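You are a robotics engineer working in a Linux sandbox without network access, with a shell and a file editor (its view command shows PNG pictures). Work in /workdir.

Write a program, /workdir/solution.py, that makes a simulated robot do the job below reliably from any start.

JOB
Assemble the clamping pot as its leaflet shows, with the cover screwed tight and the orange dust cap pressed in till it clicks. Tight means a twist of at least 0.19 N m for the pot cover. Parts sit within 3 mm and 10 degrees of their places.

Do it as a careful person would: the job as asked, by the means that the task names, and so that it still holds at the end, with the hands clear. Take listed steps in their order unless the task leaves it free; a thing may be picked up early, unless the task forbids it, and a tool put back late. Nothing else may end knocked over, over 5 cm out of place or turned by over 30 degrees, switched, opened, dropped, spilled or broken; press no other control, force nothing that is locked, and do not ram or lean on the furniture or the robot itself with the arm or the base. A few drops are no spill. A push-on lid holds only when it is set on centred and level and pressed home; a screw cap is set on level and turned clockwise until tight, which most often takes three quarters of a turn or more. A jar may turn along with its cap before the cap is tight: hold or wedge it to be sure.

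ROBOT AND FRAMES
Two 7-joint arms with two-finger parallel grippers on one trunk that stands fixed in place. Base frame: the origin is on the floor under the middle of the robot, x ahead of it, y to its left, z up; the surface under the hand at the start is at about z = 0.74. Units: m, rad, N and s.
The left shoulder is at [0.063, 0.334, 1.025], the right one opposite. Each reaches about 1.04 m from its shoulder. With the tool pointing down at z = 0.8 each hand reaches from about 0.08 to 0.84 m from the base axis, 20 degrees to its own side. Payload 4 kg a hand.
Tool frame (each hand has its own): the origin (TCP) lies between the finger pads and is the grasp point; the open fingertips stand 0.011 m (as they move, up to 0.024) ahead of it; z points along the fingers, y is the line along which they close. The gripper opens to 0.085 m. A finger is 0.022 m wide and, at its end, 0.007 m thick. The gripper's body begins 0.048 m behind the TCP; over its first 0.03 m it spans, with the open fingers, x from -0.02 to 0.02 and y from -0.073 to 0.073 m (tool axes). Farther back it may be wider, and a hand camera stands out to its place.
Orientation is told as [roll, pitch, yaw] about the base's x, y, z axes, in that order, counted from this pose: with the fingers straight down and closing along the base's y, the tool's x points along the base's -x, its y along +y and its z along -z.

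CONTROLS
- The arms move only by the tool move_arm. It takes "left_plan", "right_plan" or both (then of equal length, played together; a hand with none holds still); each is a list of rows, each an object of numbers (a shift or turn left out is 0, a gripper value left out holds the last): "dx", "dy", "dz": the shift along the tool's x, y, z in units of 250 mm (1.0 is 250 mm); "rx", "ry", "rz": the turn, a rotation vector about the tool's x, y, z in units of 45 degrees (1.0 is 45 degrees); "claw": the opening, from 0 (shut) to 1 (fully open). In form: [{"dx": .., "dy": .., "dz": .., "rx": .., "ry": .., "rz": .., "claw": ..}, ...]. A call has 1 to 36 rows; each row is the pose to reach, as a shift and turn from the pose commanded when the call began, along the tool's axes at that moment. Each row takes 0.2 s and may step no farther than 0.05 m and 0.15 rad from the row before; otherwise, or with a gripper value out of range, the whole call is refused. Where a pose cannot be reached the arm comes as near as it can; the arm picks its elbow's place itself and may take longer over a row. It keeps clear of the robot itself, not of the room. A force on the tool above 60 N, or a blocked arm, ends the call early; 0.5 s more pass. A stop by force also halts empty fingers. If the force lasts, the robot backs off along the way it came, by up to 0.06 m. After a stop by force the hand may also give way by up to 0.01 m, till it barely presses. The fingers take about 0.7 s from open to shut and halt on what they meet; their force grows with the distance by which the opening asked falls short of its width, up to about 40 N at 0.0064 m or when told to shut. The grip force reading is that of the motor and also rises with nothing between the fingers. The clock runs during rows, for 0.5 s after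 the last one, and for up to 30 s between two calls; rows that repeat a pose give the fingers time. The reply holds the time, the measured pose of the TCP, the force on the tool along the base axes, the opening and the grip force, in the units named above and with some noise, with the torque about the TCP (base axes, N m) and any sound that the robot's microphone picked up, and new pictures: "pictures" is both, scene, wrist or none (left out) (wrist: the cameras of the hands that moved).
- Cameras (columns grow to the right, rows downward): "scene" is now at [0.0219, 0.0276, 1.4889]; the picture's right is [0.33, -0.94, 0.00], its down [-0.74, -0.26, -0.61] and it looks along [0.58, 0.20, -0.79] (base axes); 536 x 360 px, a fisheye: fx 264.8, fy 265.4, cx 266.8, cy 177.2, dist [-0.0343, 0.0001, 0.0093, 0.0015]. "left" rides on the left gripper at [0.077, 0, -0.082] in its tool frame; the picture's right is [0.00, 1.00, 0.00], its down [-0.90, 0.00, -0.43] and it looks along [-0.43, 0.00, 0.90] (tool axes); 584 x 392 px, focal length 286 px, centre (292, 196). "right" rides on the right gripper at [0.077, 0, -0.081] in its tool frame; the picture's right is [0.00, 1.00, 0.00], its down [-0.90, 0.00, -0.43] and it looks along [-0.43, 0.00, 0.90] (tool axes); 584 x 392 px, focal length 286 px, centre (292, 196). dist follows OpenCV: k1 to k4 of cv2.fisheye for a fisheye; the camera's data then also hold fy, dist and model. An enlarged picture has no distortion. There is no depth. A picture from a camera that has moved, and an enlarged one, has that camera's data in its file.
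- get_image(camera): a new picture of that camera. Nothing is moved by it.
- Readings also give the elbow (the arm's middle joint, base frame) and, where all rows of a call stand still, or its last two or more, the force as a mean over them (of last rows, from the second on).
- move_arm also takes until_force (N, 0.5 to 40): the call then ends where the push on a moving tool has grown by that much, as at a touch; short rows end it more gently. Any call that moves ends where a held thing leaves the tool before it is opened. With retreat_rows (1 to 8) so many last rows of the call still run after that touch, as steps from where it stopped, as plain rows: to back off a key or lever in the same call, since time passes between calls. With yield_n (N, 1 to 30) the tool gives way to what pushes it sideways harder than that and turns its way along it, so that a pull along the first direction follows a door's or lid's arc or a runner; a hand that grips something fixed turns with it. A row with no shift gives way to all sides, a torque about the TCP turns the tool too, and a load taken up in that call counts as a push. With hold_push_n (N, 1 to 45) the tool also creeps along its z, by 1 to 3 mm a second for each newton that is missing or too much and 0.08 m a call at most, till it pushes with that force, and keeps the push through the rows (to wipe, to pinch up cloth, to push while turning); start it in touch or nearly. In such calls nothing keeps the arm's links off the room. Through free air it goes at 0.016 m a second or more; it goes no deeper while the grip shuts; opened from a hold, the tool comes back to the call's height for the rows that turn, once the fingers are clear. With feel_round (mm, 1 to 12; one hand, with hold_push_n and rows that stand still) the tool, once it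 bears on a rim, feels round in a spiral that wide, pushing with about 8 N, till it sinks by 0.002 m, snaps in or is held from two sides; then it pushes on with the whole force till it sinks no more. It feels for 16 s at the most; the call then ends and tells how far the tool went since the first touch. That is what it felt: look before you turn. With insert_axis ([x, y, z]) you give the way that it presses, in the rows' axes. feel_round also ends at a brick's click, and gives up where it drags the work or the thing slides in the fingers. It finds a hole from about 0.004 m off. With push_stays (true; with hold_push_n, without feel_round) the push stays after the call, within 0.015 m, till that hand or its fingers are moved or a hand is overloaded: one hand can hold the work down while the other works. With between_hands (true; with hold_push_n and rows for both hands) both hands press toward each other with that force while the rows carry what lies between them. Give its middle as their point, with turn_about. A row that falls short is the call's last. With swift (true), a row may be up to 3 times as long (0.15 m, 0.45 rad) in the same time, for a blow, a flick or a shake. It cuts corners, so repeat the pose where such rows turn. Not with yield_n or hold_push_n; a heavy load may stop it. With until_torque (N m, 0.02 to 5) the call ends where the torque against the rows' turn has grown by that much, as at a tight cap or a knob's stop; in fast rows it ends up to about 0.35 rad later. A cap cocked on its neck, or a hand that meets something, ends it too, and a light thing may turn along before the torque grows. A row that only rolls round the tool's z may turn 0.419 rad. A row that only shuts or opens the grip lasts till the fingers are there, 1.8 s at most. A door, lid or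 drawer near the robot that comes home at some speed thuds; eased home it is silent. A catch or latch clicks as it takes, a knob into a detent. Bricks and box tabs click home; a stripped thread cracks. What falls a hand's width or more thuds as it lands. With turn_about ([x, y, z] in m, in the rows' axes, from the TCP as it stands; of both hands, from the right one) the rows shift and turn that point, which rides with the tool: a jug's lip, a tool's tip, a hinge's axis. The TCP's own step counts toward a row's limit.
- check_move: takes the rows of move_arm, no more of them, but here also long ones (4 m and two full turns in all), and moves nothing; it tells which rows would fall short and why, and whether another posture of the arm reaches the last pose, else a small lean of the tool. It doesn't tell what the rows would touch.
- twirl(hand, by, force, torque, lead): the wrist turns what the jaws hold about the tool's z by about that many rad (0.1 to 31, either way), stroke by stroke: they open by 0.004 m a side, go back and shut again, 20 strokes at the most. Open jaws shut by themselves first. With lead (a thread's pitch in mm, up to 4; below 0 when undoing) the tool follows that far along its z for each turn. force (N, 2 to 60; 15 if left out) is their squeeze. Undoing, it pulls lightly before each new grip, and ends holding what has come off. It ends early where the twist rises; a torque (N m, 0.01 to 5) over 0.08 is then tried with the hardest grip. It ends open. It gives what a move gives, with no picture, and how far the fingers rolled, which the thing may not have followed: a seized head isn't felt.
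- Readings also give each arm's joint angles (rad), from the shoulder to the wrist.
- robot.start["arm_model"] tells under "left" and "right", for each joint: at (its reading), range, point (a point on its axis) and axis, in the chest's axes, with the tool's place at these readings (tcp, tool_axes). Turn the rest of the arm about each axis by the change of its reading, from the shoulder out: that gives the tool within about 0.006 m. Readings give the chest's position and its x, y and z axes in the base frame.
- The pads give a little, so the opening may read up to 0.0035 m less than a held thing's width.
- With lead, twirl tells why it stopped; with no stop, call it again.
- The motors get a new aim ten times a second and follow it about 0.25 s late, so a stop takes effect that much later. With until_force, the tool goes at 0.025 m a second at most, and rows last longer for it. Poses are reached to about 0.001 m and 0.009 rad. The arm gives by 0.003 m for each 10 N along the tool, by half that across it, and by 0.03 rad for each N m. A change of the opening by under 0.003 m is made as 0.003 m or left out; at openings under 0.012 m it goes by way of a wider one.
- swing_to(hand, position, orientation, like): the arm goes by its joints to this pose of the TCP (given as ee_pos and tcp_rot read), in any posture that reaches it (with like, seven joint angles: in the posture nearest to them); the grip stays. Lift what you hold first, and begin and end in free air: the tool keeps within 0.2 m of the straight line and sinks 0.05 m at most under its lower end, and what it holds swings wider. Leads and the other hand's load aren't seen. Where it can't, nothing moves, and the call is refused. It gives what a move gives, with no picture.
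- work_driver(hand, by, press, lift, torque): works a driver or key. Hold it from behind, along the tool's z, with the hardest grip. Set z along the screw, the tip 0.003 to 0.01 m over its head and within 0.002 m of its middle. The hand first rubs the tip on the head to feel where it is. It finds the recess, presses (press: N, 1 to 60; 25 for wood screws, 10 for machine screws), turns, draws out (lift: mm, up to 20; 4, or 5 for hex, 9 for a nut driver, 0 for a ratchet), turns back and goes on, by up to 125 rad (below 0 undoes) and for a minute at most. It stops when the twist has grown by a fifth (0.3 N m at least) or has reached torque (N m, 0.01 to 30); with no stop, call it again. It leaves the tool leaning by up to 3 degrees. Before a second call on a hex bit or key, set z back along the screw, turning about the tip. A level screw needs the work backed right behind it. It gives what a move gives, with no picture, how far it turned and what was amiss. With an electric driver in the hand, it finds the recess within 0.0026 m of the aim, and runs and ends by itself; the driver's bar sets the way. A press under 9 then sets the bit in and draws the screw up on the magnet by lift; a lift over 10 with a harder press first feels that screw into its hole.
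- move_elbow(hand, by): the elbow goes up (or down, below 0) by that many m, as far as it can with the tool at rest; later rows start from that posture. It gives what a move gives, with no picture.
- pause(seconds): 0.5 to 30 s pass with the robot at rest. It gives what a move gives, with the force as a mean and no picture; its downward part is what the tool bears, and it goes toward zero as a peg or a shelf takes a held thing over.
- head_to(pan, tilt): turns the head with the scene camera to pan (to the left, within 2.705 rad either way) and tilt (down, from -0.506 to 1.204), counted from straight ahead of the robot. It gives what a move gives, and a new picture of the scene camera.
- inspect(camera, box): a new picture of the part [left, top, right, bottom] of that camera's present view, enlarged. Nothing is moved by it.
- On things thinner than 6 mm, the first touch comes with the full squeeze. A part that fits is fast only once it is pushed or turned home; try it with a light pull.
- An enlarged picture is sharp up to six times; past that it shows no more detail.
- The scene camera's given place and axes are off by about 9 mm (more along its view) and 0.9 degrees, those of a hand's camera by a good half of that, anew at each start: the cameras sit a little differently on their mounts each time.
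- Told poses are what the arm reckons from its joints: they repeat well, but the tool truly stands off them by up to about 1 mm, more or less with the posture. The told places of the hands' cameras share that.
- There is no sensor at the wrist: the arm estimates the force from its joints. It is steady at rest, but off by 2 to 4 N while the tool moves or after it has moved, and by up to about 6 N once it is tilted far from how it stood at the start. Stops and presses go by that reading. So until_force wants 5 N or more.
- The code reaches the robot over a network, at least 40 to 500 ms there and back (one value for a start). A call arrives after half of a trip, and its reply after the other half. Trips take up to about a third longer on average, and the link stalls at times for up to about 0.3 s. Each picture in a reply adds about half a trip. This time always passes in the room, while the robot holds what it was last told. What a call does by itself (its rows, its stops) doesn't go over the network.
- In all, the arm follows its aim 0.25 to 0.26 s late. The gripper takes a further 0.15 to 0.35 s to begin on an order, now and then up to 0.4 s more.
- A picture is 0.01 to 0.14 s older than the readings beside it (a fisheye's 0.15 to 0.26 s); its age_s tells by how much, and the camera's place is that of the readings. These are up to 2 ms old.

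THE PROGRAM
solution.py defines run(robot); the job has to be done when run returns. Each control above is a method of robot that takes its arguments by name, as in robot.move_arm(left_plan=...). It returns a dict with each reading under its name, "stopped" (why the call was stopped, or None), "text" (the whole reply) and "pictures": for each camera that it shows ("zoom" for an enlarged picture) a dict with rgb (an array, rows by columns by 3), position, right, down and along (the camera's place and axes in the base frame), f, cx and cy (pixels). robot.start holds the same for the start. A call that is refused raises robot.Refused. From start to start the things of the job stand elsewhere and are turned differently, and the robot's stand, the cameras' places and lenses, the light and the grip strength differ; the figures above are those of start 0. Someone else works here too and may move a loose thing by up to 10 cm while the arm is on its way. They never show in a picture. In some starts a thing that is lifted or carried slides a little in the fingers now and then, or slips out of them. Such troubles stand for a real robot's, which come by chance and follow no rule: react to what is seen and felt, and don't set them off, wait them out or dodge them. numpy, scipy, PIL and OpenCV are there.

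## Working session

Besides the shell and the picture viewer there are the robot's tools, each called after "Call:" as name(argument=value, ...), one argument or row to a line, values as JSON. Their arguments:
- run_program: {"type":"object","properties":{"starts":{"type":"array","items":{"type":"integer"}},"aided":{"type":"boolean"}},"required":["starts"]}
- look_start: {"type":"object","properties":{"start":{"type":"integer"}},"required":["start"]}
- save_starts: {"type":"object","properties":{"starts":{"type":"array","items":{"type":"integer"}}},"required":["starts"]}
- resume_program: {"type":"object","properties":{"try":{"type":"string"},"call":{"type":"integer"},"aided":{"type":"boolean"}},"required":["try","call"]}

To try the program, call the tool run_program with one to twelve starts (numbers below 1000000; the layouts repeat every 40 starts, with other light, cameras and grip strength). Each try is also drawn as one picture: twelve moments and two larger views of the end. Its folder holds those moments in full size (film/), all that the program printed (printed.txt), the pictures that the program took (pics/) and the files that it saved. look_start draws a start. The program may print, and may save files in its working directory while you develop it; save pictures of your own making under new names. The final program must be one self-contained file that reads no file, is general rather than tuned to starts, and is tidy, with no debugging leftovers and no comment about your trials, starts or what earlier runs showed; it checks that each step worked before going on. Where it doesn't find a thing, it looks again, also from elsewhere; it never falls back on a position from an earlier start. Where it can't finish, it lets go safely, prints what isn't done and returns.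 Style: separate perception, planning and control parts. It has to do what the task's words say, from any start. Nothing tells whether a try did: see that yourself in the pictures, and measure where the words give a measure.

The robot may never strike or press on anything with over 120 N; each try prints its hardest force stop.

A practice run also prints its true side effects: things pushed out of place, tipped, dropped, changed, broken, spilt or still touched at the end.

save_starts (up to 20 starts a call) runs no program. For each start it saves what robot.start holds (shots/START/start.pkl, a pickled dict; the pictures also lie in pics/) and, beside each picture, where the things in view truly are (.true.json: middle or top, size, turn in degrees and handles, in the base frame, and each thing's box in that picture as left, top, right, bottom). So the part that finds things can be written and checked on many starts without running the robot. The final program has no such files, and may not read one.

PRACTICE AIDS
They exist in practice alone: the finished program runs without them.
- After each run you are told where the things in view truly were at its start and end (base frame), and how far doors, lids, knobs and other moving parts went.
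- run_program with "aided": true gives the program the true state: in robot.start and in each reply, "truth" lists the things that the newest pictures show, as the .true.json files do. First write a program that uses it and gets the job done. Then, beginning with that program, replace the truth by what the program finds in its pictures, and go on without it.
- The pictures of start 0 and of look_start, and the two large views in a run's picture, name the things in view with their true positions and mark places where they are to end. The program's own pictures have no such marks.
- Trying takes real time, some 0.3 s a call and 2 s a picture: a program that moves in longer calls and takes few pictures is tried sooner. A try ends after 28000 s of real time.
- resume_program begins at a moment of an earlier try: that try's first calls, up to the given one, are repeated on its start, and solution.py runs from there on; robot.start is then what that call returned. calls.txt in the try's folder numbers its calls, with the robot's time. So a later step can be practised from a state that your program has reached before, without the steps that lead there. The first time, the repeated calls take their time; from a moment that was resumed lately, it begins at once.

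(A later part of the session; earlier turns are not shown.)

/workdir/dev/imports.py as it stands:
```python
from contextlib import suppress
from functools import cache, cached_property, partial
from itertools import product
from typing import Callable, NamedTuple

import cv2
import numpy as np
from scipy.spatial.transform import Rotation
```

View /workdir/v/a.png

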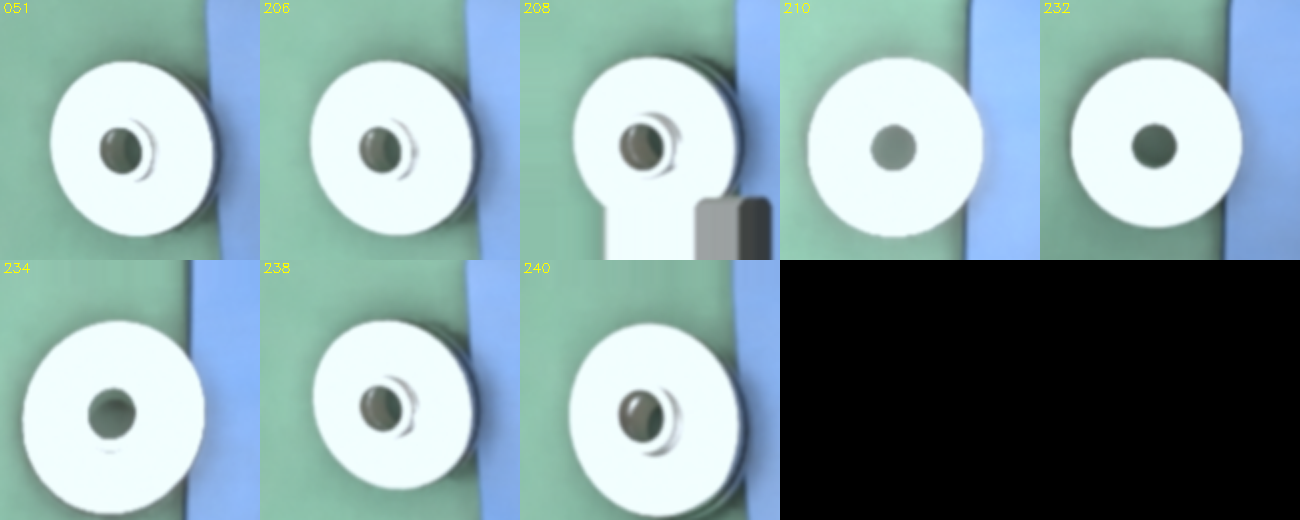

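View /workdir/v/b.png

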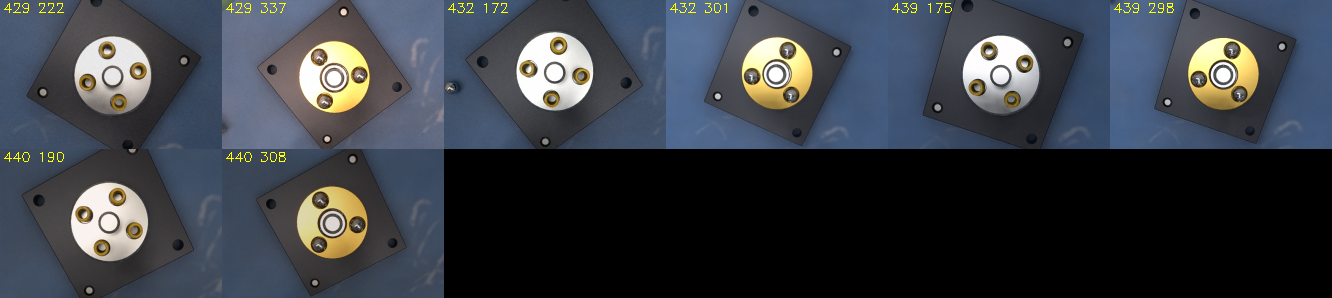

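```bash
cd /workdir && md5sum solution.py && cat src/20_vision.py
```

```text
12608602216302efef56659ea70e5b6e  solution.py
# ======================================================================================
# Perception: pictures, and fitting shapes to them
# ======================================================================================


class View:
    """One picture, with its colours set right by `gains`, and the camera that took it."""

    def __init__(self, picture, gains=1.0):
        axes = np.array([picture["right"], picture["down"], picture["along"]]).T
        self.camera = Pose(picture["position"], Rotation.from_matrix(axes).as_matrix())
        self.focal = np.array([picture["f"], picture.get("fy", picture["f"])])
        self.middle = np.array([picture["cx"], picture["cy"]]) - 0.5
        self.fisheye = picture.get("dist") if picture.get("model") == "fisheye" else None
        self.rgb = cv2.GaussianBlur(np.minimum(picture["rgb"] * gains, 255).astype(np.float32), (0, 0), 0.7)
        self.size = np.array(self.rgb.shape[1::-1])

    def pixels(self, seen):
        """Pixels of points given in the camera's own axes."""
        flat = seen[..., :2] / np.maximum(seen[..., 2:], 1e-3)
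        if self.fisheye is not None:
            spread = np.linalg.norm(flat, axis=-1, keepdims=True) + 1e-9
            angle = np.arctan(spread)
            flat = flat / spread * angle * np.polyval([*self.fisheye[::-1], 1], angle**2)
        return flat * self.focal + self.middle

    def project(self, points):
        return self.pixels(self.camera.local(points))

    def scale(self, point):
        """Pixels per metre at a point."""
        return self.focal[0] / max(self.camera.local(point)[2], 0.01)

    def contains(self, pixels, margin=0.0):
        return np.all((pixels > margin) & (pixels < self.size - 1 - margin), axis=-1)

    def shows(self, point, radius):
        """Whether a round thing lies wholly in the picture."""
        return bool(self.contains(self.project(point), radius * self.scale(point)))

    @cached_property
    def bright(self):
        """The picture with its dark tones spread out."""
        return 16 * np.sqrt(self.rgb + 2)

    @cached_property
    def yellow(self):
        return has_colour(self.rgb, YELLOW).astype(np.uint8)

    def silhouette(self, points, margin):
        """A mask of the convex hull of some points, grown by a margin."""
        hull = cv2.convexHull(np.round(self.project(points)).astype(np.int32))
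        mask = cv2.fillConvexPoly(np.zeros(self.size[::-1], np.uint8), hull, 1)
        return cv2.polylines(mask, [hull], True, 1, 1 + int(2 * margin * self.scale(points[0])))

    def along_ray(self, point, z):
        """The point at height z that is seen at the same pixel."""
        ray = point - self.camera.p
        return self.camera.p + ray * (z - self.camera.p[2]) / ray[2]

    def ground_point(self, pixel, z):
        flat = (np.asarray(pixel) - self.middle) / self.focal
        return self.along_ray(self.camera.apply([*flat, 1.0]), z)


def sample(image, pixels):
    return cv2.remap(image, pixels.astype(np.float32), None, cv2.INTER_LINEAR, None, cv2.BORDER_REPLICATE)


def tints(rgb):
    """How much redder, and how much bluer, than green the pixels are (log ratios)."""
    red, green, blue = np.moveaxis(np.log(rgb + 10), -1, 0)
    return red - green, blue - green


def has_colour(rgb, colour):
    (least_red, most_red), (least_blue, most_blue) = colour
    red, blue = tints(rgb)
    return (red > least_red) & (red < most_red) & (blue > least_blue) & (blue < most_blue)


def colour_gains(rgb, true_colour=(1.0, 1.0, 1.0)):
    """The gains that undo a camera's colour cast, from pixels that mostly have a known colour."""
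    lit = rgb[rgb[..., 1] > 30].astype(float)
    return true_colour / np.median(lit / lit[:, 1:2], axis=0) if len(lit) else np.ones(3)


BOARD_COLOUR = (0.77, 1.0, 1.34)
# Colours as ranges of the two tints.
YELLOW = (-0.08, 0.42), (-9, -0.42)
BRASS = (-0.1, 0.42), (-9, -0.1)
ORANGE = (0.45, 1.0), (-0.7, -0.1)
RED = (0.35, 9), (-0.3, 0.3)
BLUE = (-9, -0.12), (0.14, 9)
GREY = (-0.15, 0.15), (-0.14, 0.16)


class TopView:
    """A view redrawn as a map of a level plane, with x to the right and y downward."""

    def __init__(self, view, z, step, bounds=None):
        if bounds is None:
            corners = [view.ground_point(view.size * (corner + 1) / 2, z)[:2] for corner in CORNERS]
            corners = np.clip(corners, view.camera.p[:2] - 0.45, view.camera.p[:2] + 0.45)
            bounds = corners.min(0), corners.max(0)
        x, y = np.meshgrid(*(np.arange(low, high, step) for low, high in zip(*bounds)))
        self.step, self.points = step, np.stack([x, y, np.full_like(x, z)], axis=-1)
        pixels = view.project(self.points)
        self.valid = view.contains(pixels)
        self.rgb = sample(view.rgb, pixels)

    def read(self, image, points):
        """The values of a map at these places."""
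        return sample(image.astype(np.float32), (points[..., :2] - self.points[0, 0, :2]) / self.step)

    def spots(self, radius):
        """Offsets (m, as complex numbers) of the pixels round a place."""
        reach = int(radius / self.step) + 2
        line = np.arange(-reach, reach + 1) * self.step
        return line + 1j * line[:, None]

    def mean(self, image, inner, outer):
        """For each place, the mean of a map between two distances from it."""
        distance = abs(self.spots(outer))
        band = (distance >= inner) & (distance <= outer)
        return cv2.filter2D(image.astype(np.float32), -1, band / band.sum())

    def ring_likeness(self, radii, blur):
        """For each place, how much of circles with these radii lies on edges (0 to 1)."""
        tones = cv2.GaussianBlur(self.rgb, (0, 0), 0.8)
        slope = cv2.Sobel(tones, -1, 1, 0) + 1j * cv2.Sobel(tones, -1, 0, 1)
        field = (slope**2).sum(-1) * self.valid
        size = cv2.GaussianBlur(abs(field), (0, 0), blur / self.step) + 40.0**2
        spots = self.spots(max(radii))
        band = sum(np.exp(-((abs(spots) - radius) / self.step) ** 2) for radius in radii)
        rings = band / band.sum() * np.exp(2j * np.angle(spots))
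        return sum(
            cv2.filter2D(cv2.GaussianBlur(part(field), (0, 0), blur / self.step) / size, -1, part(rings))
            for part in (np.real, np.imag)
        )

    def peaks(self, score, least, spacing, most=6):
        """The highest places of a score, best first, no two closer than `spacing`."""
        score, found = np.where(self.valid, score, 0).astype(np.float32), []
        while len(found) < most and score.max() > least:
            row, column = np.unravel_index(score.argmax(), score.shape)
            found.append(self.points[row, column])
            cv2.circle(score, (int(column), int(row)), int(spacing / self.step), 0, -1)
        return found


class Match(NamedTuple):
    """Edge points of a shape, and where a view shows them."""

    view: View
    points: np.ndarray
    pixels: np.ndarray
    normals: np.ndarray
    expected: int

    def misses(self, seen):
        """Distances (m) of the points from their edges, for a pose in the camera's axes."""
        points = seen.apply(self.points)
        across = ((self.view.pixels(points) - self.pixels) * self.normals).sum(1)
        return across * points[:, 2] / self.view.focal[0]


def match_edges(view, shape, pose, reach):
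    """Looks for an edge within `reach` of each visible edge point of the shape."""
    points, tangents = shape.outline(pose, view.camera.p)
    shown = view.contains(view.project(pose.apply(points)), 3)
    points, tangents = points[shown], tangents[shown]
    if not len(points):
        return Match(view, points, np.zeros((0, 2)), np.zeros((0, 2)), 0)
    pixels = view.project(pose.apply(points))
    along = unit(view.project(pose.apply(points + 1e-4 * tangents)) - pixels)
    normals = along @ [[0, 1], [-1, 0]]
    reach = max(reach * view.scale(pose.p), 1.5)
    offsets = np.arange(-reach - 1, reach + 1.01, 0.5)
    lines = pixels[:, None] + offsets[:, None] * normals[:, None]
    profile = np.mean([sample(view.rgb, lines + k * along[:, None]) for k in (-1.5, 0, 1.5)], axis=0)
    steep = np.linalg.norm(profile[:, 2:] - profile[:, :-2], axis=2)
    before, here, after, offsets = steep[:, :-2], steep[:, 1:-1], steep[:, 2:], offsets[2:-2]
    merit = np.sqrt(here) * ((here >= before) & (here >= after) & (here > 2.5))
    best = np.arange(len(points)), np.argmax(merit * np.exp(-0.5 * (offsets / reach) ** 2), axis=1)
    bend = np.minimum(before[best] - 2 * here[best] + after[best], -1e-6)
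    shift = offsets[best[1]] + 0.25 * (before[best] - after[best]) / bend
    found = merit[best] > 0
    return Match(view, points[found], (pixels + shift[:, None] * normals)[found], normals[found], len(points))


def match_hull(view, shape, pose, reach):
    """Compares how far a shape, and the yellow within `reach` of it, extend in each direction."""
    points, normals = shape.edges[0], circle(8, 0)[1, :, :2]
    pixels = view.project(pose.apply(points))
    margin = reach + 2 / view.scale(pose.p)
    blob = cv2.findNonZero(view.yellow & view.silhouette(pose.apply(points), margin))
    if blob is None:
        return Match(view, points[:0], normals[:0], normals[:0], len(normals))
    hull = cv2.convexHull(blob)[:, 0]
    farthest = np.argmax(pixels @ normals.T, axis=0)
    seen = hull[np.argmax(hull @ normals.T, axis=0)]
    beyond = ((seen - pixels[farthest]) * normals).sum(1) / view.scale(pose.p)
    found = (beyond < reach + 0.7 / view.scale(pose.p)) & (beyond > -2 * reach) & view.contains(seen, 1)
    return Match(view, points[farthest][found], seen[found], normals[found], len(normals))


def match(view, shape, pose, reach):
    return (match_hull if shape in (SPRING, SPRING_HEAD) else match_edges)(view, shape, pose, reach)


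def solve(misses, values, spread, tolerance, rounds=3):
    """Robust least squares; each value is drawn towards zero as its `spread` allows."""
    for _ in range(rounds):
        now = misses(values)
        slopes = np.array([misses(values + 1e-6 * step) - now for step in np.eye(len(values))]) / 1e-6
        weighted = slopes * 0.1 / (tolerance**2 + now**2) / (1 + (now / tolerance / 2) ** 2)
        pull = 1 / np.square(spread)
        values = values - np.linalg.solve(weighted @ slopes.T + np.diag(pull), weighted @ now + pull * values)
    return values


def fit_pose(views, shape, guess, spread, reach, axes=np.eye(3)):
    """Moves a shape from a guessed pose until its edges lie on those in the views.

    `spread` tells how unsure the guess is, along and about the given axes. Returns the
    pose and the share of its edges that the worst view confirms.
    """

    def moved(values):
        return Pose(guess.p + axes @ values[:3], turn(axes @ values[3:]) @ guess.R)

    def misses(values):
        pose = moved(values)
        return np.concatenate([found.misses(found.view.camera.inverse() @ pose) for found in matches])

    values = np.zeros(6)
    for within in np.geomspace(reach, 0.5 * MM, 7):
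        matches = [match(view, shape, moved(values), within) for view in views]
        values = solve(misses, values, np.add(spread, 1e-6), within / 3, rounds=2)
    return moved(values), min(agreement(view, shape, moved(values)) for view in views)


def fit_leaning(views, part, guess, spread, reach):
    """Fits a disc that may lean on something. Of equally good fits, the one nearest the guess wins."""

    def fit_from(pose, tilt=0.15):
        return fit_pose(views, part, pose, [*spread, tilt, tilt, 0.1], reach)

    fits = [fit_from(guess, 0), fit_from(guess)]
    if 0.2 < max(quality for _, quality in fits) < 0.8:
        pivot = Pose(part.edges[0].mean(0))
        middle = fits[0][0].apply(pivot.p)
        fits += [fit_from(Pose(middle, tipped(0.3, k * np.pi / 3) @ guess.R) @ pivot.inverse()) for k in range(6)]
        fits.append(fit_from(max(fits, key=lambda fit: fit[1])[0]))
    return max(fits, key=lambda fit: fit[1] - 0.3 * np.linalg.norm(fit[0].axis - guess.axis))


def agreement(view, shape, pose):
    """The share of a shape's edges that the view shows where they should be."""
    found = match(view, shape, pose, 0.5 * MM)
    tolerance = (0.4 if shape is SPRING else 0.2) * MM + 0.5 / view.scale(pose.p)
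    return np.sum(abs(found.misses(view.camera.inverse() @ pose)) < tolerance) / max(found.expected, 30)
```

```bash
cd /workdir && cat src/25_finding.py && cat dev/t_431.py && cat dev/rv.py
```

```text
# ======================================================================================
# Perception: finding the board and the parts
# ======================================================================================


def find_board(view):
    """The rough pose of the base, from the blue board in a picture of the head camera."""
    top = TopView(view, BOARD_TOP, 4 * MM, bounds=((0.1, -1.0), (1.3, 1.0)))
    blue = (has_colour(top.rgb, BLUE) & top.valid).astype(np.uint8)
    outline = largest_patch(top, cv2.morphologyEx(blue, cv2.MORPH_OPEN, np.ones((3, 3))))
    if outline is None:
        return None
    middle, sides, degrees = cv2.minAreaRect(outline)
    if not np.allclose(sorted(sides), 2 * np.array(BOARD_SLAB.half), atol=0.04):
        return None
    axes = turn(UP * wrap(np.radians(degrees + 90 * (sides[0] > sides[1])), np.pi))
    return Pose([*middle, BOARD_TOP] - axes @ [*BOARD_SLAB.at, 0], axes)


def find_leaflet(view, base):
    """Steps that cover the leaflet, which leans back behind the board, in the base's axes."""
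    top = TopView(view, TABLE_TOP, 4 * MM, bounds=(base.p[:2] + (0.08, -0.6), base.p[:2] + (0.3, 0.3)))
    paper = (has_colour(top.rgb, GREY) & top.valid & (top.rgb.min(-1) > 110)).astype(np.uint8)
    outline = largest_patch(top, cv2.morphologyEx(paper, cv2.MORPH_CLOSE, np.ones((5, 5))))
    if outline is None or np.ptp(outline[:, 1]) < 0.15:
        return []
    foremost = [(outline[outline[:, 1] == y, 0].min(), y, 0.0) for y in np.unique(outline[:, 1])]
    front = base.local(foremost)

    def on_line(yaw):
        beyond = front @ heading(yaw)
        return front[abs(beyond - np.median(beyond)) < 5 * MM]

    yaw = max(np.arange(-0.6, 0.6, 0.02), key=lambda yaw: len(on_line(yaw)))
    foot = on_line(yaw) @ turn(UP * yaw)
    half = 0.05, LEAFLET_WIDTH - np.ptp(foot[:, 1]) / 2
    middle = np.array([foot[:, 0].mean() + half[0], foot[:, 1].min() + np.ptp(foot[:, 1]) / 2, 0])
    return [
        Prism(0.0, LEAFLET_HEIGHT * (k + 1) / 5, 0.0, half, (turn(UP * yaw) @ (middle + [0.024 * k, 0, 0]))[:2], yaw)
        for k in range(5)
    ]


def largest_patch(top, mask):
    """The outline (x, y) of the largest patch of a mask, or None."""
    outlines = cv2.findContours(mask, cv2.RETR_EXTERNAL, cv2.CHAIN_APPROX_NONE)[0]
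    if not outlines:
        return None
    columns, rows = max(outlines, key=cv2.contourArea)[:, 0].T
    return top.points[rows, columns, :2].astype(np.float32)


def gains_by_board(view, rough):
    """The colour gains for a view of the base, from the board round it."""
    top = TopView(view, BOARD_TOP, 2 * MM)
    distance = np.linalg.norm(top.points - rough.p, axis=-1)
    return colour_gains(top.rgb[top.valid & (distance > 0.085) & (distance < 0.11)], BOARD_COLOUR)


def find_base(view, rough):
    """The pose of the base as one close view shows it, or None."""
    top = TopView(view, BOARD_TOP + 22 * MM, MM)
    score = top.ring_likeness([32 * MM], 1.2 * MM) * top.mean(has_colour(top.rgb, GREY), 35 * MM, 50 * MM)
    bosses = [view.along_ray(point, point[2] + depth * MM)
              for point, depth in product(top.peaks(score, 0.25, 0.03, most=2), (0, -12, 12))]
    spread = [5 * MM, 5 * MM, 0.01, 0.015, 0.015, 0.05]
    fits = [fit_pose([view], BASE, Pose(boss - UP * 22 * MM, rough.R), spread, 4 * MM) for boss in bosses]
    pose, quality = max(fits, key=lambda fit: fit[1], default=(None, 0))
    return pose if quality > 0.6 else None


def calibrate(views, poses):
    """Finds how a hand's camera sits askew on its mount, from views of the base taken all round.

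    `poses` are the poses of the base that the single views show. Returns the correction of
    the camera, the pose of the base, and the share of its edges that the views then confirm.
    """
    guess = Pose(np.mean([pose.p for pose in poses], axis=0), turn(UP * poses[0].yaw)).at_height(BOARD_TOP)
    spread = [5 * MM, 5 * MM, 0.01, 0.01, 0.01, 0.01, 0.03, 0.03, 0.1]

    def unpack(values):
        return Pose(values[:3], turn(values[3:6])), guess @ Pose([*values[6:8], 0], turn(UP * values[8]))

    def misses(values):
        skew, base = unpack(values)
        return np.concatenate([found.misses((found.view.camera @ skew).inverse() @ base) for found in matches])

    values = np.zeros(9)
    for reach, tolerance in [(0.5, 20), (0.5, 2), (2, 0.7), (1, 0.3), (0.5, 0.2)]:
        matches = [match(view, BASE, pose, reach * MM) for view, pose in zip(views, poses)]
        values = solve(misses, values, spread, tolerance * MM)
        skew, base = unpack(values)
        if tolerance < 10:
            poses = [view.camera @ (view.camera @ skew).inverse() @ base for view in views]
    return skew, base, np.mean([agreement(view, BASE, pose) for view, pose in zip(views, poses)])


class Sighting:
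    """A part, and where it was last seen or put."""

    def __init__(self, part, pose, quality=1.0):
        self.part, self.pose, self.quality = part, pose, quality

    def solids(self):
        return [prism.placed(self.pose) for prism in self.part.body]

    @property
    def lies(self):
        return self.part in FALLEN_TILTS and self.pose.tilt > np.pi / 4


class Bench:
    """What is known about the work place: its fixed things, the loose parts and the fitted ones.

    `clutter` stands for foreign things round the part in work, `misses` for grips that came to nothing,
    `blanks` for places where a close look didn't bear out a sighting.
    """

    def __init__(self, base, walls):
        self.base, self.walls = base, walls
        self.loose, self.fitted, self.clutter, self.misses, self.blanks = [], [], [], [], []

    def with_moved(self, seen, there):
        """The bench as it would be with one loose part elsewhere."""
        bench = Bench(self.base, self.walls)
        bench.loose, bench.fitted = [other for other in self.loose if other is not seen] + [there], self.fitted
        return bench

    def riders(self, seen):
        """The loose parts that lie on a disc, except balls that are in the cage's pockets already."""
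        pockets = [seen.pose @ seat for seat in BALL_SEATS] if seen.part is CAGE else []
        return [
            other for other in self.loose
            if other is not seen and not seen.part.small and gap(other.pose.p, seen.pose.p) < seen.part.radius
            and not (other.part is BALL and any(sits_in(other, pocket) for pocket in pockets))
        ]

    def neighbours(self, seen):
        """The loose parts that may be in the way of a grip on a part, nearest first."""
        room = {other: gap(other.pose.p, seen.pose.p) - other.part.radius - seen.part.radius for other in self.loose}
        return sorted((other for other in self.loose if other is not seen and room[other] < 0.025), key=room.get)

    def misses_like(self, tool):
        """How many grips with the tool at about this pose came to nothing."""
        return sum(gap(tool.p, miss.p) < 0.02 and abs(tool.R[:, 1] @ miss.R[:, 1]) > 0.8 for miss in self.misses)

    def blanks_at(self, point):
        """How many close looks at about this place didn't bear out a sighting."""
        return sum(gap(point, blank) < 5 * MM for blank in self.blanks)

    def is_false(self, seen):
        """Whether a sighting is a drawing on the leaflet, or a weak one that close looks have refuted."""
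        drawn = any(wall.aside(seen.pose.p) < -0.01 for wall in placed(self.walls, self.base))
        return drawn or seen.quality < 0.7 and self.blanks_at(seen.pose.p) > 1

    def remove(self, seen):
        """Forgets a loose part that is taken away, with all that it carries."""
        self.loose = [other for other in self.loose if gap(other.pose.p, seen.pose.p) > 0.9 * seen.part.radius]

    def note_fitted(self, seen, seat):
        """Counts a loose part as fitted, level in its seat."""
        axes = turn(UP * seen.pose.yaw) if seen.part is CAGE else seat.R
        self.loose.remove(seen)
        self.fitted.append(Sighting(seen.part, Pose(seen.pose.p, axes).at_height(seat.p[2])))

    def solids(self, without=None, clutter=True):
        fixed = placed(BOARD.body + BASE.body + self.walls, self.base) + (self.clutter if clutter else [])
        return fixed + [prism for seen in self.loose + self.fitted if seen is not without for prism in seen.solids()]

    def support(self, points, part):
        """The height of the surface that would bear a part with its middle over these points."""
        discs = [seen for seen in self.loose + self.fitted if not seen.part.small and seen.part is not part]
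        bearers = [(BOARD, self.base), (BASE, self.base)] + [(seen.part, seen.pose) for seen in discs if part.small]
        level = np.full(np.shape(points)[:-1], TABLE_TOP)
        for shape, pose in bearers:
            tops = [np.where(solid.aside(points) < 0, solid.high, 0) for solid in placed(shape.body, pose)]
            surface = np.max(tops, axis=0)
            for hollow in placed(shape.hollows, pose) if part.small else []:
                surface = np.where(hollow.aside(points) < -3.5 * MM, hollow.low, surface)
            level = np.maximum(level, surface)
        return level

    def resting(self, view, point, part, axes=np.eye(3), above=0.0):
        """The pose of a part at rest whose middle, or a point `above` it, is seen at `point`."""
        levels = np.arange(TABLE_TOP + 0.1, TABLE_TOP - 2 * MM, -MM)
        ray = np.array([view.along_ray(point, z) for z in levels + part.stance(axes) + above])
        first = np.argmax(self.support(ray, part) > levels - 0.5 * MM)
        return Pose(ray[first] - UP * above, axes)

    def update(self, view, level=BOARD_TOP):
        """Replaces what was known about the loose parts in a view by what it shows."""
        former = [seen for seen in self.loose if view.shows(seen.pose.p, seen.part.radius + 0.012)]
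        self.loose, shown = [seen for seen in self.loose if seen not in former], []
        for finder in (partial(find_discs, former=former), find_springs, find_balls):
            for seen in finder(view, self, level):
                if self.is_false(seen) or any(same_thing(view, seen, other) for other in shown):
                    continue
                shown.append(seen)
                if not any(other.part is seen.part and same_thing(view, seen, other) for other in self.fitted):
                    self.loose = [other for other in self.loose if not same_thing(view, seen, other)] + [seen]
        return [seen for seen in shown if seen in self.loose]


def placed(prisms, pose):
    return [prism.placed(pose) for prism in prisms]


def same_thing(view, seen, other):
    """Whether two sightings are alike in size and lie on one line of sight."""
    smaller, larger = sorted((seen.part.radius, other.part.radius))
    apart = gap(view.along_ray(seen.pose.p, other.pose.p[2]), other.pose.p)
    return larger < 1.5 * smaller and apart < 1.4 * smaller


# For each disc: the height of its face, the circles on it, its colour, where that shows (mm), and the least fit.
DISC_LOOKS = {
    CAGE: (5.5, [28.4, 12], BRASS, (13, 27), 0.6),
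    PISTON: (2.5, [28.4], GREY, (13, 26), 0.75),
    COVER: (35, [25, 10.2], GREY, (12, 23), 0.6),
    CAP: (0, [15], ORANGE, (0, 12), 0.6),
}


def find_discs(view, bench, level, former=()):
    """Finds the cage, the piston, the cover and the dust cap by their round edges.

    One that leans is also looked for as `former` sightings have it.
    """
    found = find_fallen_cap(view, bench, level)
    for part, (face, radii, colour, band, least) in DISC_LOOKS.items():
        top = TopView(view, level + part.half_height + face * MM, 0.8 * MM)
        tinted = top.mean(has_colour(top.rgb, colour), *np.multiply(band, MM)) > (0.15 if part is CAGE else 0.7)
        score = top.ring_likeness(np.multiply(radii, MM), 1.5 * MM) * tinted
        guesses = [Pose(point - UP * face * MM, cage_axes(top, point) if part is CAGE else None)
                   for point in top.peaks(score, 0.2, part.radius, most=3)]
        for guess in guesses + [seen.pose for seen in former if seen.part is part and 0.1 < seen.pose.tilt < 0.7]:
            pose, quality = fit_leaning([view], part, guess, [6 * MM, 6 * MM, 8 * MM], 4 * MM)
            if quality > least and view.shows(pose.p, part.radius / 2):
                found.append(Sighting(part, pose, quality))
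    return sorted(found, key=lambda seen: (seen.part is not CAGE, -seen.quality))


def cage_axes(top, middle):
    """How the cage with its middle here is turned, by where its three pockets are."""
    pockets = top.ring_likeness([6.8 * MM], MM)
    turns = [turn(UP * yaw) for yaw in np.arange(0, 2 * np.pi / 3, 0.04)]
    places = np.array([[middle + axes @ seat.p for seat in BALL_SEATS] for axes in turns])
    return turns[np.argmax(top.read(pockets, places).sum(1))]


CAP_ATTITUDES = [np.eye(3)] + [tipped(tilt, k * np.pi / 15) for tilt, k in product(FALLEN_TILTS[CAP], range(30))]


def find_fallen_cap(view, bench, level):
    """Finds the dust cap lying on its side, by the shape of an orange patch and then by its edges."""
    top, orange = TopView(view, level + 14 * MM, MM), has_colour(view.rgb, ORANGE)
    for point in top.peaks(top.mean(has_colour(top.rgb, ORANGE), 0, 17 * MM), 0.45, 0.03, most=1):
        spread = [MM, MM, MM, 0.05, 0.05, 0.1]
        pose, quality, overlap = fit_patch(view, bench, CAP, orange, point, CAP_ATTITUDES, 6, spread)
        seen = Sighting(CAP, pose, quality)
        if seen.lies and quality > 0.4 and overlap > 0.8 and view.shows(pose.p, CAP.radius):
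            return [seen]
    return []


SPRING_ATTITUDES = [np.eye(3)] + [tipped(np.pi / 2, k * np.pi / 12) for k in range(12)]
LEANING_ATTITUDES = [tipped(tilt, k * np.pi / 8) for tilt, k in product((0.5, 0.75, 1.0, 1.25), range(16))]


def find_springs(view, bench, level):
    """Finds the springs, standing, lying or leaning, by the shape of the yellow patches."""
    _, labels = cv2.connectedComponents(view.yellow)
    cut_off = np.r_[labels[0], labels[-1], labels[:, 0], labels[:, -1]]
    yellow = view.yellow & ~np.isin(labels, cut_off)
    for seen in bench.loose + bench.fitted:
        if seen.part is CAGE:
            yellow[view.silhouette(seen.pose.apply(CAGE.surface), MM) > 0] = 0
    found = []
    for _ in range(10):
        _, labels, stats, middles = cv2.connectedComponentsWithStats(yellow)
        if len(stats) < 2:
            break
        patch = 1 + np.argmax(stats[1:, cv2.CC_STAT_AREA])
        point = view.ground_point(middles[patch], level + 0.01)
        if stats[patch, cv2.CC_STAT_AREA] < (6 * MM * view.scale(point)) ** 2:
            break
        fit_among = partial(fit_patch, view, bench, SPRING, yellow, point)
        pose, quality, overlap = fit_among(SPRING_ATTITUDES, 1, [3 * MM, 3 * MM, MM, 0.03, 0.03, 0.2])
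        if quality < 0.55 and gap(view.camera.p, point) < 0.06:
            leaning = fit_among(LEANING_ATTITUDES, 6, [2 * MM, 2 * MM, MM, 0.15, 0.15, 0.2])
            if leaning[0].tilt > 0.4 and leaning[1] > quality + 0.3:
                pose, quality, overlap = leaning
        if overlap + quality > 0.6:
            found.append(Sighting(SPRING, pose, quality))
            yellow[view.silhouette(pose.apply(SPRING.surface), MM) > 0] = 0
        else:
            yellow[labels == patch] = 0
    return found


def centre_on_head(view, pose):
    """Places a standing spring by its head alone, as the shade of a pocket hides its foot."""
    return fit_pose([view], SPRING_HEAD, pose, [3 * MM, 3 * MM, 0, 0, 0, 0], 2.5 * MM)[0]


def fit_patch(view, bench, part, mask, point, attitudes, most, spread):
    """Fits a part to the patch of a mask at a point, from the attitudes that cover it best.

    Returns the pose, the quality of the fit and the overlap with the patch.
    """
    guesses = [slide(view, bench, part, mask, bench.resting(view, point, part, axes)) for axes in attitudes]
    guesses = sorted(guesses, key=lambda pair: -pair[1])[:most]
    fits = [(*fit_pose([view], part, guess, spread, 1.5 * MM), overlap) for guess, overlap in guesses]
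    return max(fits, key=lambda fit: fit[1] + 2 * fit[2])


def slide(view, bench, part, mask, pose):
    """Slides a part's silhouette to where it best covers a mask; returns pose and overlap."""
    body, halo = (np.max([view.silhouette(pose.apply(rims), by) for rims in part.rims], axis=0) for by in (0, 2 * MM))
    bore = part is SPRING and np.logical_and(*(view.silhouette(pose.apply(circle(3.5, z)[0]), 0) for z in (-11, 11)))
    middle, reach = tuple(np.round(view.project(pose.p))), int((part.radius + 0.01) * view.scale(pose.p))
    pattern = cv2.getRectSubPix(np.float32(2.0 * body - halo - 2.0 * bore), (2 * reach + 1,) * 2, middle)
    window = cv2.getRectSubPix(np.float32(mask), (4 * reach + 1,) * 2, middle)
    _, overlap, _, corner = cv2.minMaxLoc(cv2.matchTemplate(window, pattern, cv2.TM_CCORR))
    point = view.ground_point(view.project(pose.p) + corner - reach, pose.p[2])
    return bench.resting(view, point, part, pose.R), overlap / max(np.sum(pattern > 0), 1)


def find_balls(view, bench, level, strictness=1.0):
    """Finds the balls: a glint in the middle of a grey, round patch. Less strictness lets doubtful ones pass."""
    top = TopView(view, level + BALL.radius, 0.5 * MM)
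    whiteness = top.rgb.min(-1)
    glint = top.mean(whiteness, 0, 1.1 * MM)
    around = cv2.dilate(glint, np.uint8(abs(abs(top.spots(4 * MM)) - 3.9 * MM) < 0.3 * MM))
    rounded = cv2.dilate(top.ring_likeness([4.6 * MM, 6 * MM], 0.5 * MM), np.ones((7, 7))) > 0.33 * strictness
    grey = (top.mean(has_colour(top.rgb, GREY), 1.5 * MM, 3.2 * MM) > 0.85 * strictness) & (glint > 120 * strictness)
    pins = bench.base.apply(np.c_[PINS, [11.4, 11.4]] * MM)
    found = []
    for point in top.peaks((glint - around) / (glint + 30) * rounded * grey, 0.17 * strictness, 8 * MM):
        if all(gap(view.along_ray(point, pin[2]), pin) > 4 * MM for pin in pins):
            guess = bench.resting(view, point, BALL)
            pose, quality = fit_pose([view], BALL, guess, [2 * MM, 2 * MM, 0, 0, 0, 0], 1.5 * MM)
            if quality > 0.35 * strictness:
                found.append(Sighting(BALL, bench.resting(view, pose.p, BALL), quality))
    return found


def centre_ball(view, middle, along, across):
    """Shifts a ball by up to two vectors, either way, to where its contour shows best; returns place and contrast."""
    steps = np.linspace(-1, 1, 33)
    places = np.array([middle + a * along + b * across for a, b in product(steps, steps)])
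    facing = circle(1, 0)[0] @ turn(arc_between(UP, unit(view.camera.p - middle))).T
    inner, outer = (sample(view.bright, view.project(places[:, None] + radius * facing)) for radius in (5.4, 6.5))
    contrast = np.tanh(np.linalg.norm(inner - outer, axis=-1) / 30).mean(1)
    return places[contrast.argmax()], float(contrast.max())


def find_tucked_ball(view, bench, point):
    """Finds a ball in the shade near a point, in a view from low down: a grey glint in a dark disc."""
    size = view.scale(point) * MM
    tones = cv2.GaussianBlur(view.bright, (0, 0), 1.2 * size)
    whiteness = tones.min(-1)
    peaks = (whiteness == cv2.dilate(whiteness, np.ones((int(6 * size),) * 2))) & (np.ptp(tones, axis=-1) < 22)
    ring, found = circle(8.5, 0)[:1, :, :2] / MM * size, []
    for row, column in np.argwhere(peaks):
        glint = whiteness[row, column] - np.percentile(sample(whiteness, ring + [column, row]), 80)
        middle = view.ground_point([column, row], TABLE_TOP + BALL.radius)
        if glint > 20 and gap(middle, point) < 0.09:
            ahead = heading(bearing(middle - view.camera.p))
            middle, contrast = centre_ball(view, middle, 10 * MM * ahead, 4 * MM * cross(UP, ahead))
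            if contrast > 0.55 and bench.support(middle, BALL) == TABLE_TOP and view.shows(middle, BALL.radius):
                found.append(Sighting(BALL, Pose(middle), contrast))
    return max(found, key=lambda seen: seen.quality, default=None)


def find_clutter(view, bench, seen):
    """Boxes that fence off the red and the bright grey things on the table round a part."""
    bounds = seen.pose.p[:2] - seen.part.radius - 0.04, seen.pose.p[:2] + seen.part.radius + 0.04
    top = TopView(view, TABLE_TOP + 12 * MM, MM, bounds)
    foreign = top.valid & (has_colour(top.rgb, RED) | has_colour(top.rgb, GREY) & (top.rgb.min(-1) > 130))
    for solid in bench.solids(clutter=False):
        foreign &= solid.aside(top.points) > 3 * MM
    points, boxes = top.points[cv2.morphologyEx(np.uint8(foreign), cv2.MORPH_OPEN, np.ones((4, 4))) > 0], []
    while len(points) and len(boxes) < 5:
        nearest = points[np.argmin(np.linalg.norm((points - seen.pose.p)[:, :2], axis=1))]
        away = bearing(nearest - seen.pose.p)
        middle = nearest + 0.01 * heading(away)
        boxes.append(Prism(TABLE_TOP, TABLE_TOP + 22 * MM, 0.0, (0.01, 0.015), middle[:2], away))
        points = points[boxes[-1].aside(points) > 2 * MM]
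    return boxes


def measure(from_above, close_up, bench, seen):
    """Refines a sighting from two directions. A part that is all but level on its support is made so."""
    part, views = seen.part, [from_above, close_up]
    spread = [3 * MM, 3 * MM, 4 * MM]
    if part.small:
        tilt = 0.15 if part is SPRING else 0.0
        pose, _ = fit_pose(views, part, seen.pose, [*spread, tilt, tilt, 0.1], 2.5 * MM)
    else:
        pose, _ = fit_leaning(views, part, seen.pose, spread, 2.5 * MM)
    axis = -pose.axis if pose.axis[2] < 0 else pose.axis
    level = unit(axis * [1, 1, 0]) if seen.lies else UP
    flat = Pose(pose.p, turn(arc_between(axis, level)) @ pose.R)
    flat = flat.at_height(float(bench.support(pose.p, part)) + part.stance(flat.R))
    if np.linalg.norm(axis - level) < (0.12 if part.small else 0.07) and abs(flat.p[2] - pose.p[2]) < 3 * MM:
        pose, _ = fit_pose(views, part, flat, [2 * MM, 2 * MM, 0, 0, 0, 0.1], MM)
    near, quality = fit_pose([close_up], part, pose, [MM, MM, 0, 0, 0, 0], MM)
    return Sighting(part, Pose((pose.p + near.p) / 2, pose.R), quality)


def measure_in_hand(view, part, tool, held):
    """Where a part sits in the fingers, given where it was gripped; also returns the fit's quality."""
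    gripped = tool @ held
    if part is BALL:
        middle, contrast = centre_ball(view, gripped.p, 5 * MM * tool.R[:, 0], 2.5 * MM * tool.R[:, 1])
        return Pose(tool.local(middle), held.R), contrast

    def best_fit(guesses, spread, reach):
        fits = [fit_pose([view], part, guess, spread, reach, tool.R) for guess in guesses]
        return max(fits, key=lambda fit: fit[1] - 20 * np.linalg.norm(fit[0].p - gripped.p))

    beside = [gripped.shifted(tool.R[:, :2] @ corner * 1.2 * MM) for corner in CORNERS]
    pose, quality = best_fit([gripped] + beside, [0.7 * MM, 0.7 * MM, 0.1 * MM, 0, 0, 0], 1.5 * MM)
    if quality < 0.75:
        sunk = [Pose(gripped.p - UP * depth * MM, turn(tilt * tool.R[:, 1]) @ gripped.R)
                for depth, tilt in product((0, 4, 8), (0, 0.3, -0.3))]
        slid, better = best_fit(sunk, [1.2 * MM, 1.2 * MM, 4 * MM, 0, 0.15, 0], 3 * MM)
        if better > quality + 0.2:
            pose, quality = slid, better
    return tool.inverse() @ pose, quality


def height_over(view, part, seat):
    """How high a part stands over its seat, from a slanting view; None if it isn't seen there."""
    spread = [0.3 * MM, 0.3 * MM, 4 * MM, 0.05, 0.05, 0]
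    fits = [fit_pose([view], part, seat.raised(by * MM), spread, 2.5 * MM) for by in (0, 4)]
    pose, quality = max(fits, key=lambda fit: fit[1])
    return pose.p[2] - seat.p[2] if quality > 0.4 else None


def between_pads(held):
    """A pose in the tool's axes as the closing pads leave it: centred and square between them."""
    square = turn(arc_between(held.axis, unit(held.axis * [1, 0, 1])))
    return Pose(held.p * [1, 0, 1], square @ held.R)


def sits_in(seen, seat):
    """Whether a part seen from above is in a seat."""
    askew = abs(wrap(seen.pose.yaw - seat.yaw, 2 * np.pi / 3)) if seen.part is CAGE else 0.0
    return gap(seen.pose.p, seat.p) < 2.6 * MM and seen.pose.tilt < 0.12 and askew < 0.14
exec(open('/workdir/dev/rv.py').read().split("if __name__")[0])
import json
D='runs/092_start431/pics/'; base=Pose([.7,-.08,.748]); P=np.array([.76,.285,.756])
def get(f,g=1.0):
    d=json.load(open(f[:-3]+'json')); d['rgb']=cv2.imread(f)[...,::-1]; return View(d,g)
F=sorted(glob.glob(D+'*_zoom.png'))
first=[f for f in F if get(f).shows(base.p,.1) and get(f).camera.p[2]>1.03][:4]
G=[gains_by_board(get(f),base) for f in first]; print([f[-12:-9] for f in first],np.round(G,3))
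g=G[-1]; ims=[]; lab=[]
for f in F:
    v=get(f,g)
    if not v.shows(P,.02): continue
    part=PISTON; face,radii,colour,band,least=DISC_LOOKS[part]; level=BOARD_TOP
    top=TopView(v,level+part.half_height+face*MM,.8*MM)
    t=top.mean(has_colour(top.rgb,colour),*np.multiply(band,MM)); sc=top.ring_likeness(np.multiply(radii,MM),1.5*MM)*(np.linalg.norm(top.points-P,axis=-1)<.03)
    out=[]
    for p in top.peaks(sc,.02,part.radius,most=1):
        rd=lambda im:float(top.read(im,p[None,None])[0,0])
        pose,q=fit_leaning([v],part,Pose(p-UP*face*MM),[6*MM,6*MM,8*MM],4*MM)
        out.append('at %s ring %.2f tint %.2f -> q %.2f tilt %.2f z %.3f'%(p[:2].round(3),rd(sc),rd(t),q,pose.tilt,pose.p[2]))
    print(f[-12:-9],v.camera.p.round(3),*out)
    ims.append(cv2.resize(cv2.getRectSubPix(np.uint8(v.rgb[...,::-1]),(130,130),tuple(map(float,v.project(P)))),None,fx=2,fy=2,interpolation=cv2.INTER_CUBIC)); lab.append(f[-12:-9])
mont(ims,5,'/workdir/v/a.png',1.0,lab)
"""load views.pkl of a run"""
import sys,os,pickle,glob; sys.path.insert(0,'/workdir'); sys.path.insert(0,'/workdir/dev')
for _f in ['/workdir/dev/imports.py']+sorted(glob.glob('/workdir/src/[1-9]*.py')):
    exec(compile(open(_f).read(),_f,'exec'))
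from logm import mont
PARTS={p.name:p for p in (SPRING,PISTON,CAGE,BALL,COVER,CAP)}
NAMES={SPRING:'die spring',PISTON:'pot piston',CAGE:'ball cage',BALL:'steel ball',COVER:'pot cover',CAP:'dust cap'}
def rundir(r):
    if os.path.isdir(r): return r
    a,b=r.split('_'); return '/workdir/runs/%03d_start%s'%(int(a),b)
def load(r):
    out={}
    for d in pickle.load(open(rundir(r)+'/views.pkl','rb')):
        v=View.__new__(View); v.camera=Pose(*d['cam']); v.focal=d['focal']; v.middle=d['middle']; v.fisheye=None
        v.rgb=cv2.imdecode(d['jpg'],1).astype(np.float32); v.size=np.array(v.rgb.shape[1::-1]); v.d=d; v.tool=Pose(*d['tool']); out[d['n']]=v
    return out
def overlay(view,items,sc=1,im=None,col=(0,0,255)):
    if im is None: im=cv2.resize(np.clip(view.rgb,0,255).astype(np.uint8)[...,::-1],None,fx=sc,fy=sc,interpolation=cv2.INTER_CUBIC)
    for shape,pose in items:
        for u in (view.project(pose.apply(shape.outline(pose,view.camera.p)[0]))+.5)*sc-.5:
            if abs(u).max()<5000: cv2.circle(im,(int(u[0]*16),int(u[1]*16)),12,col,-1,cv2.LINE_AA,4)
    return im
if __name__=='__main__':
    cols,sc=int(sys.argv[1]),float(sys.argv[2]); ims=[];lab=[]; plain='-p' in sys.argv
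    for a in sys.argv[3:]:
        if a=='-p': continue
        if '_' in a: V=load(a); r=a; continue
        v=V[int(a)]; ims.append(overlay(v,[] if plain else [(PARTS[n],Pose(p,R)) for n,p,R in v.d['items']],sc)); lab.append(r+' '+a)
    mont(ims,cols,'/workdir/v/a.png',1.0,lab)
```

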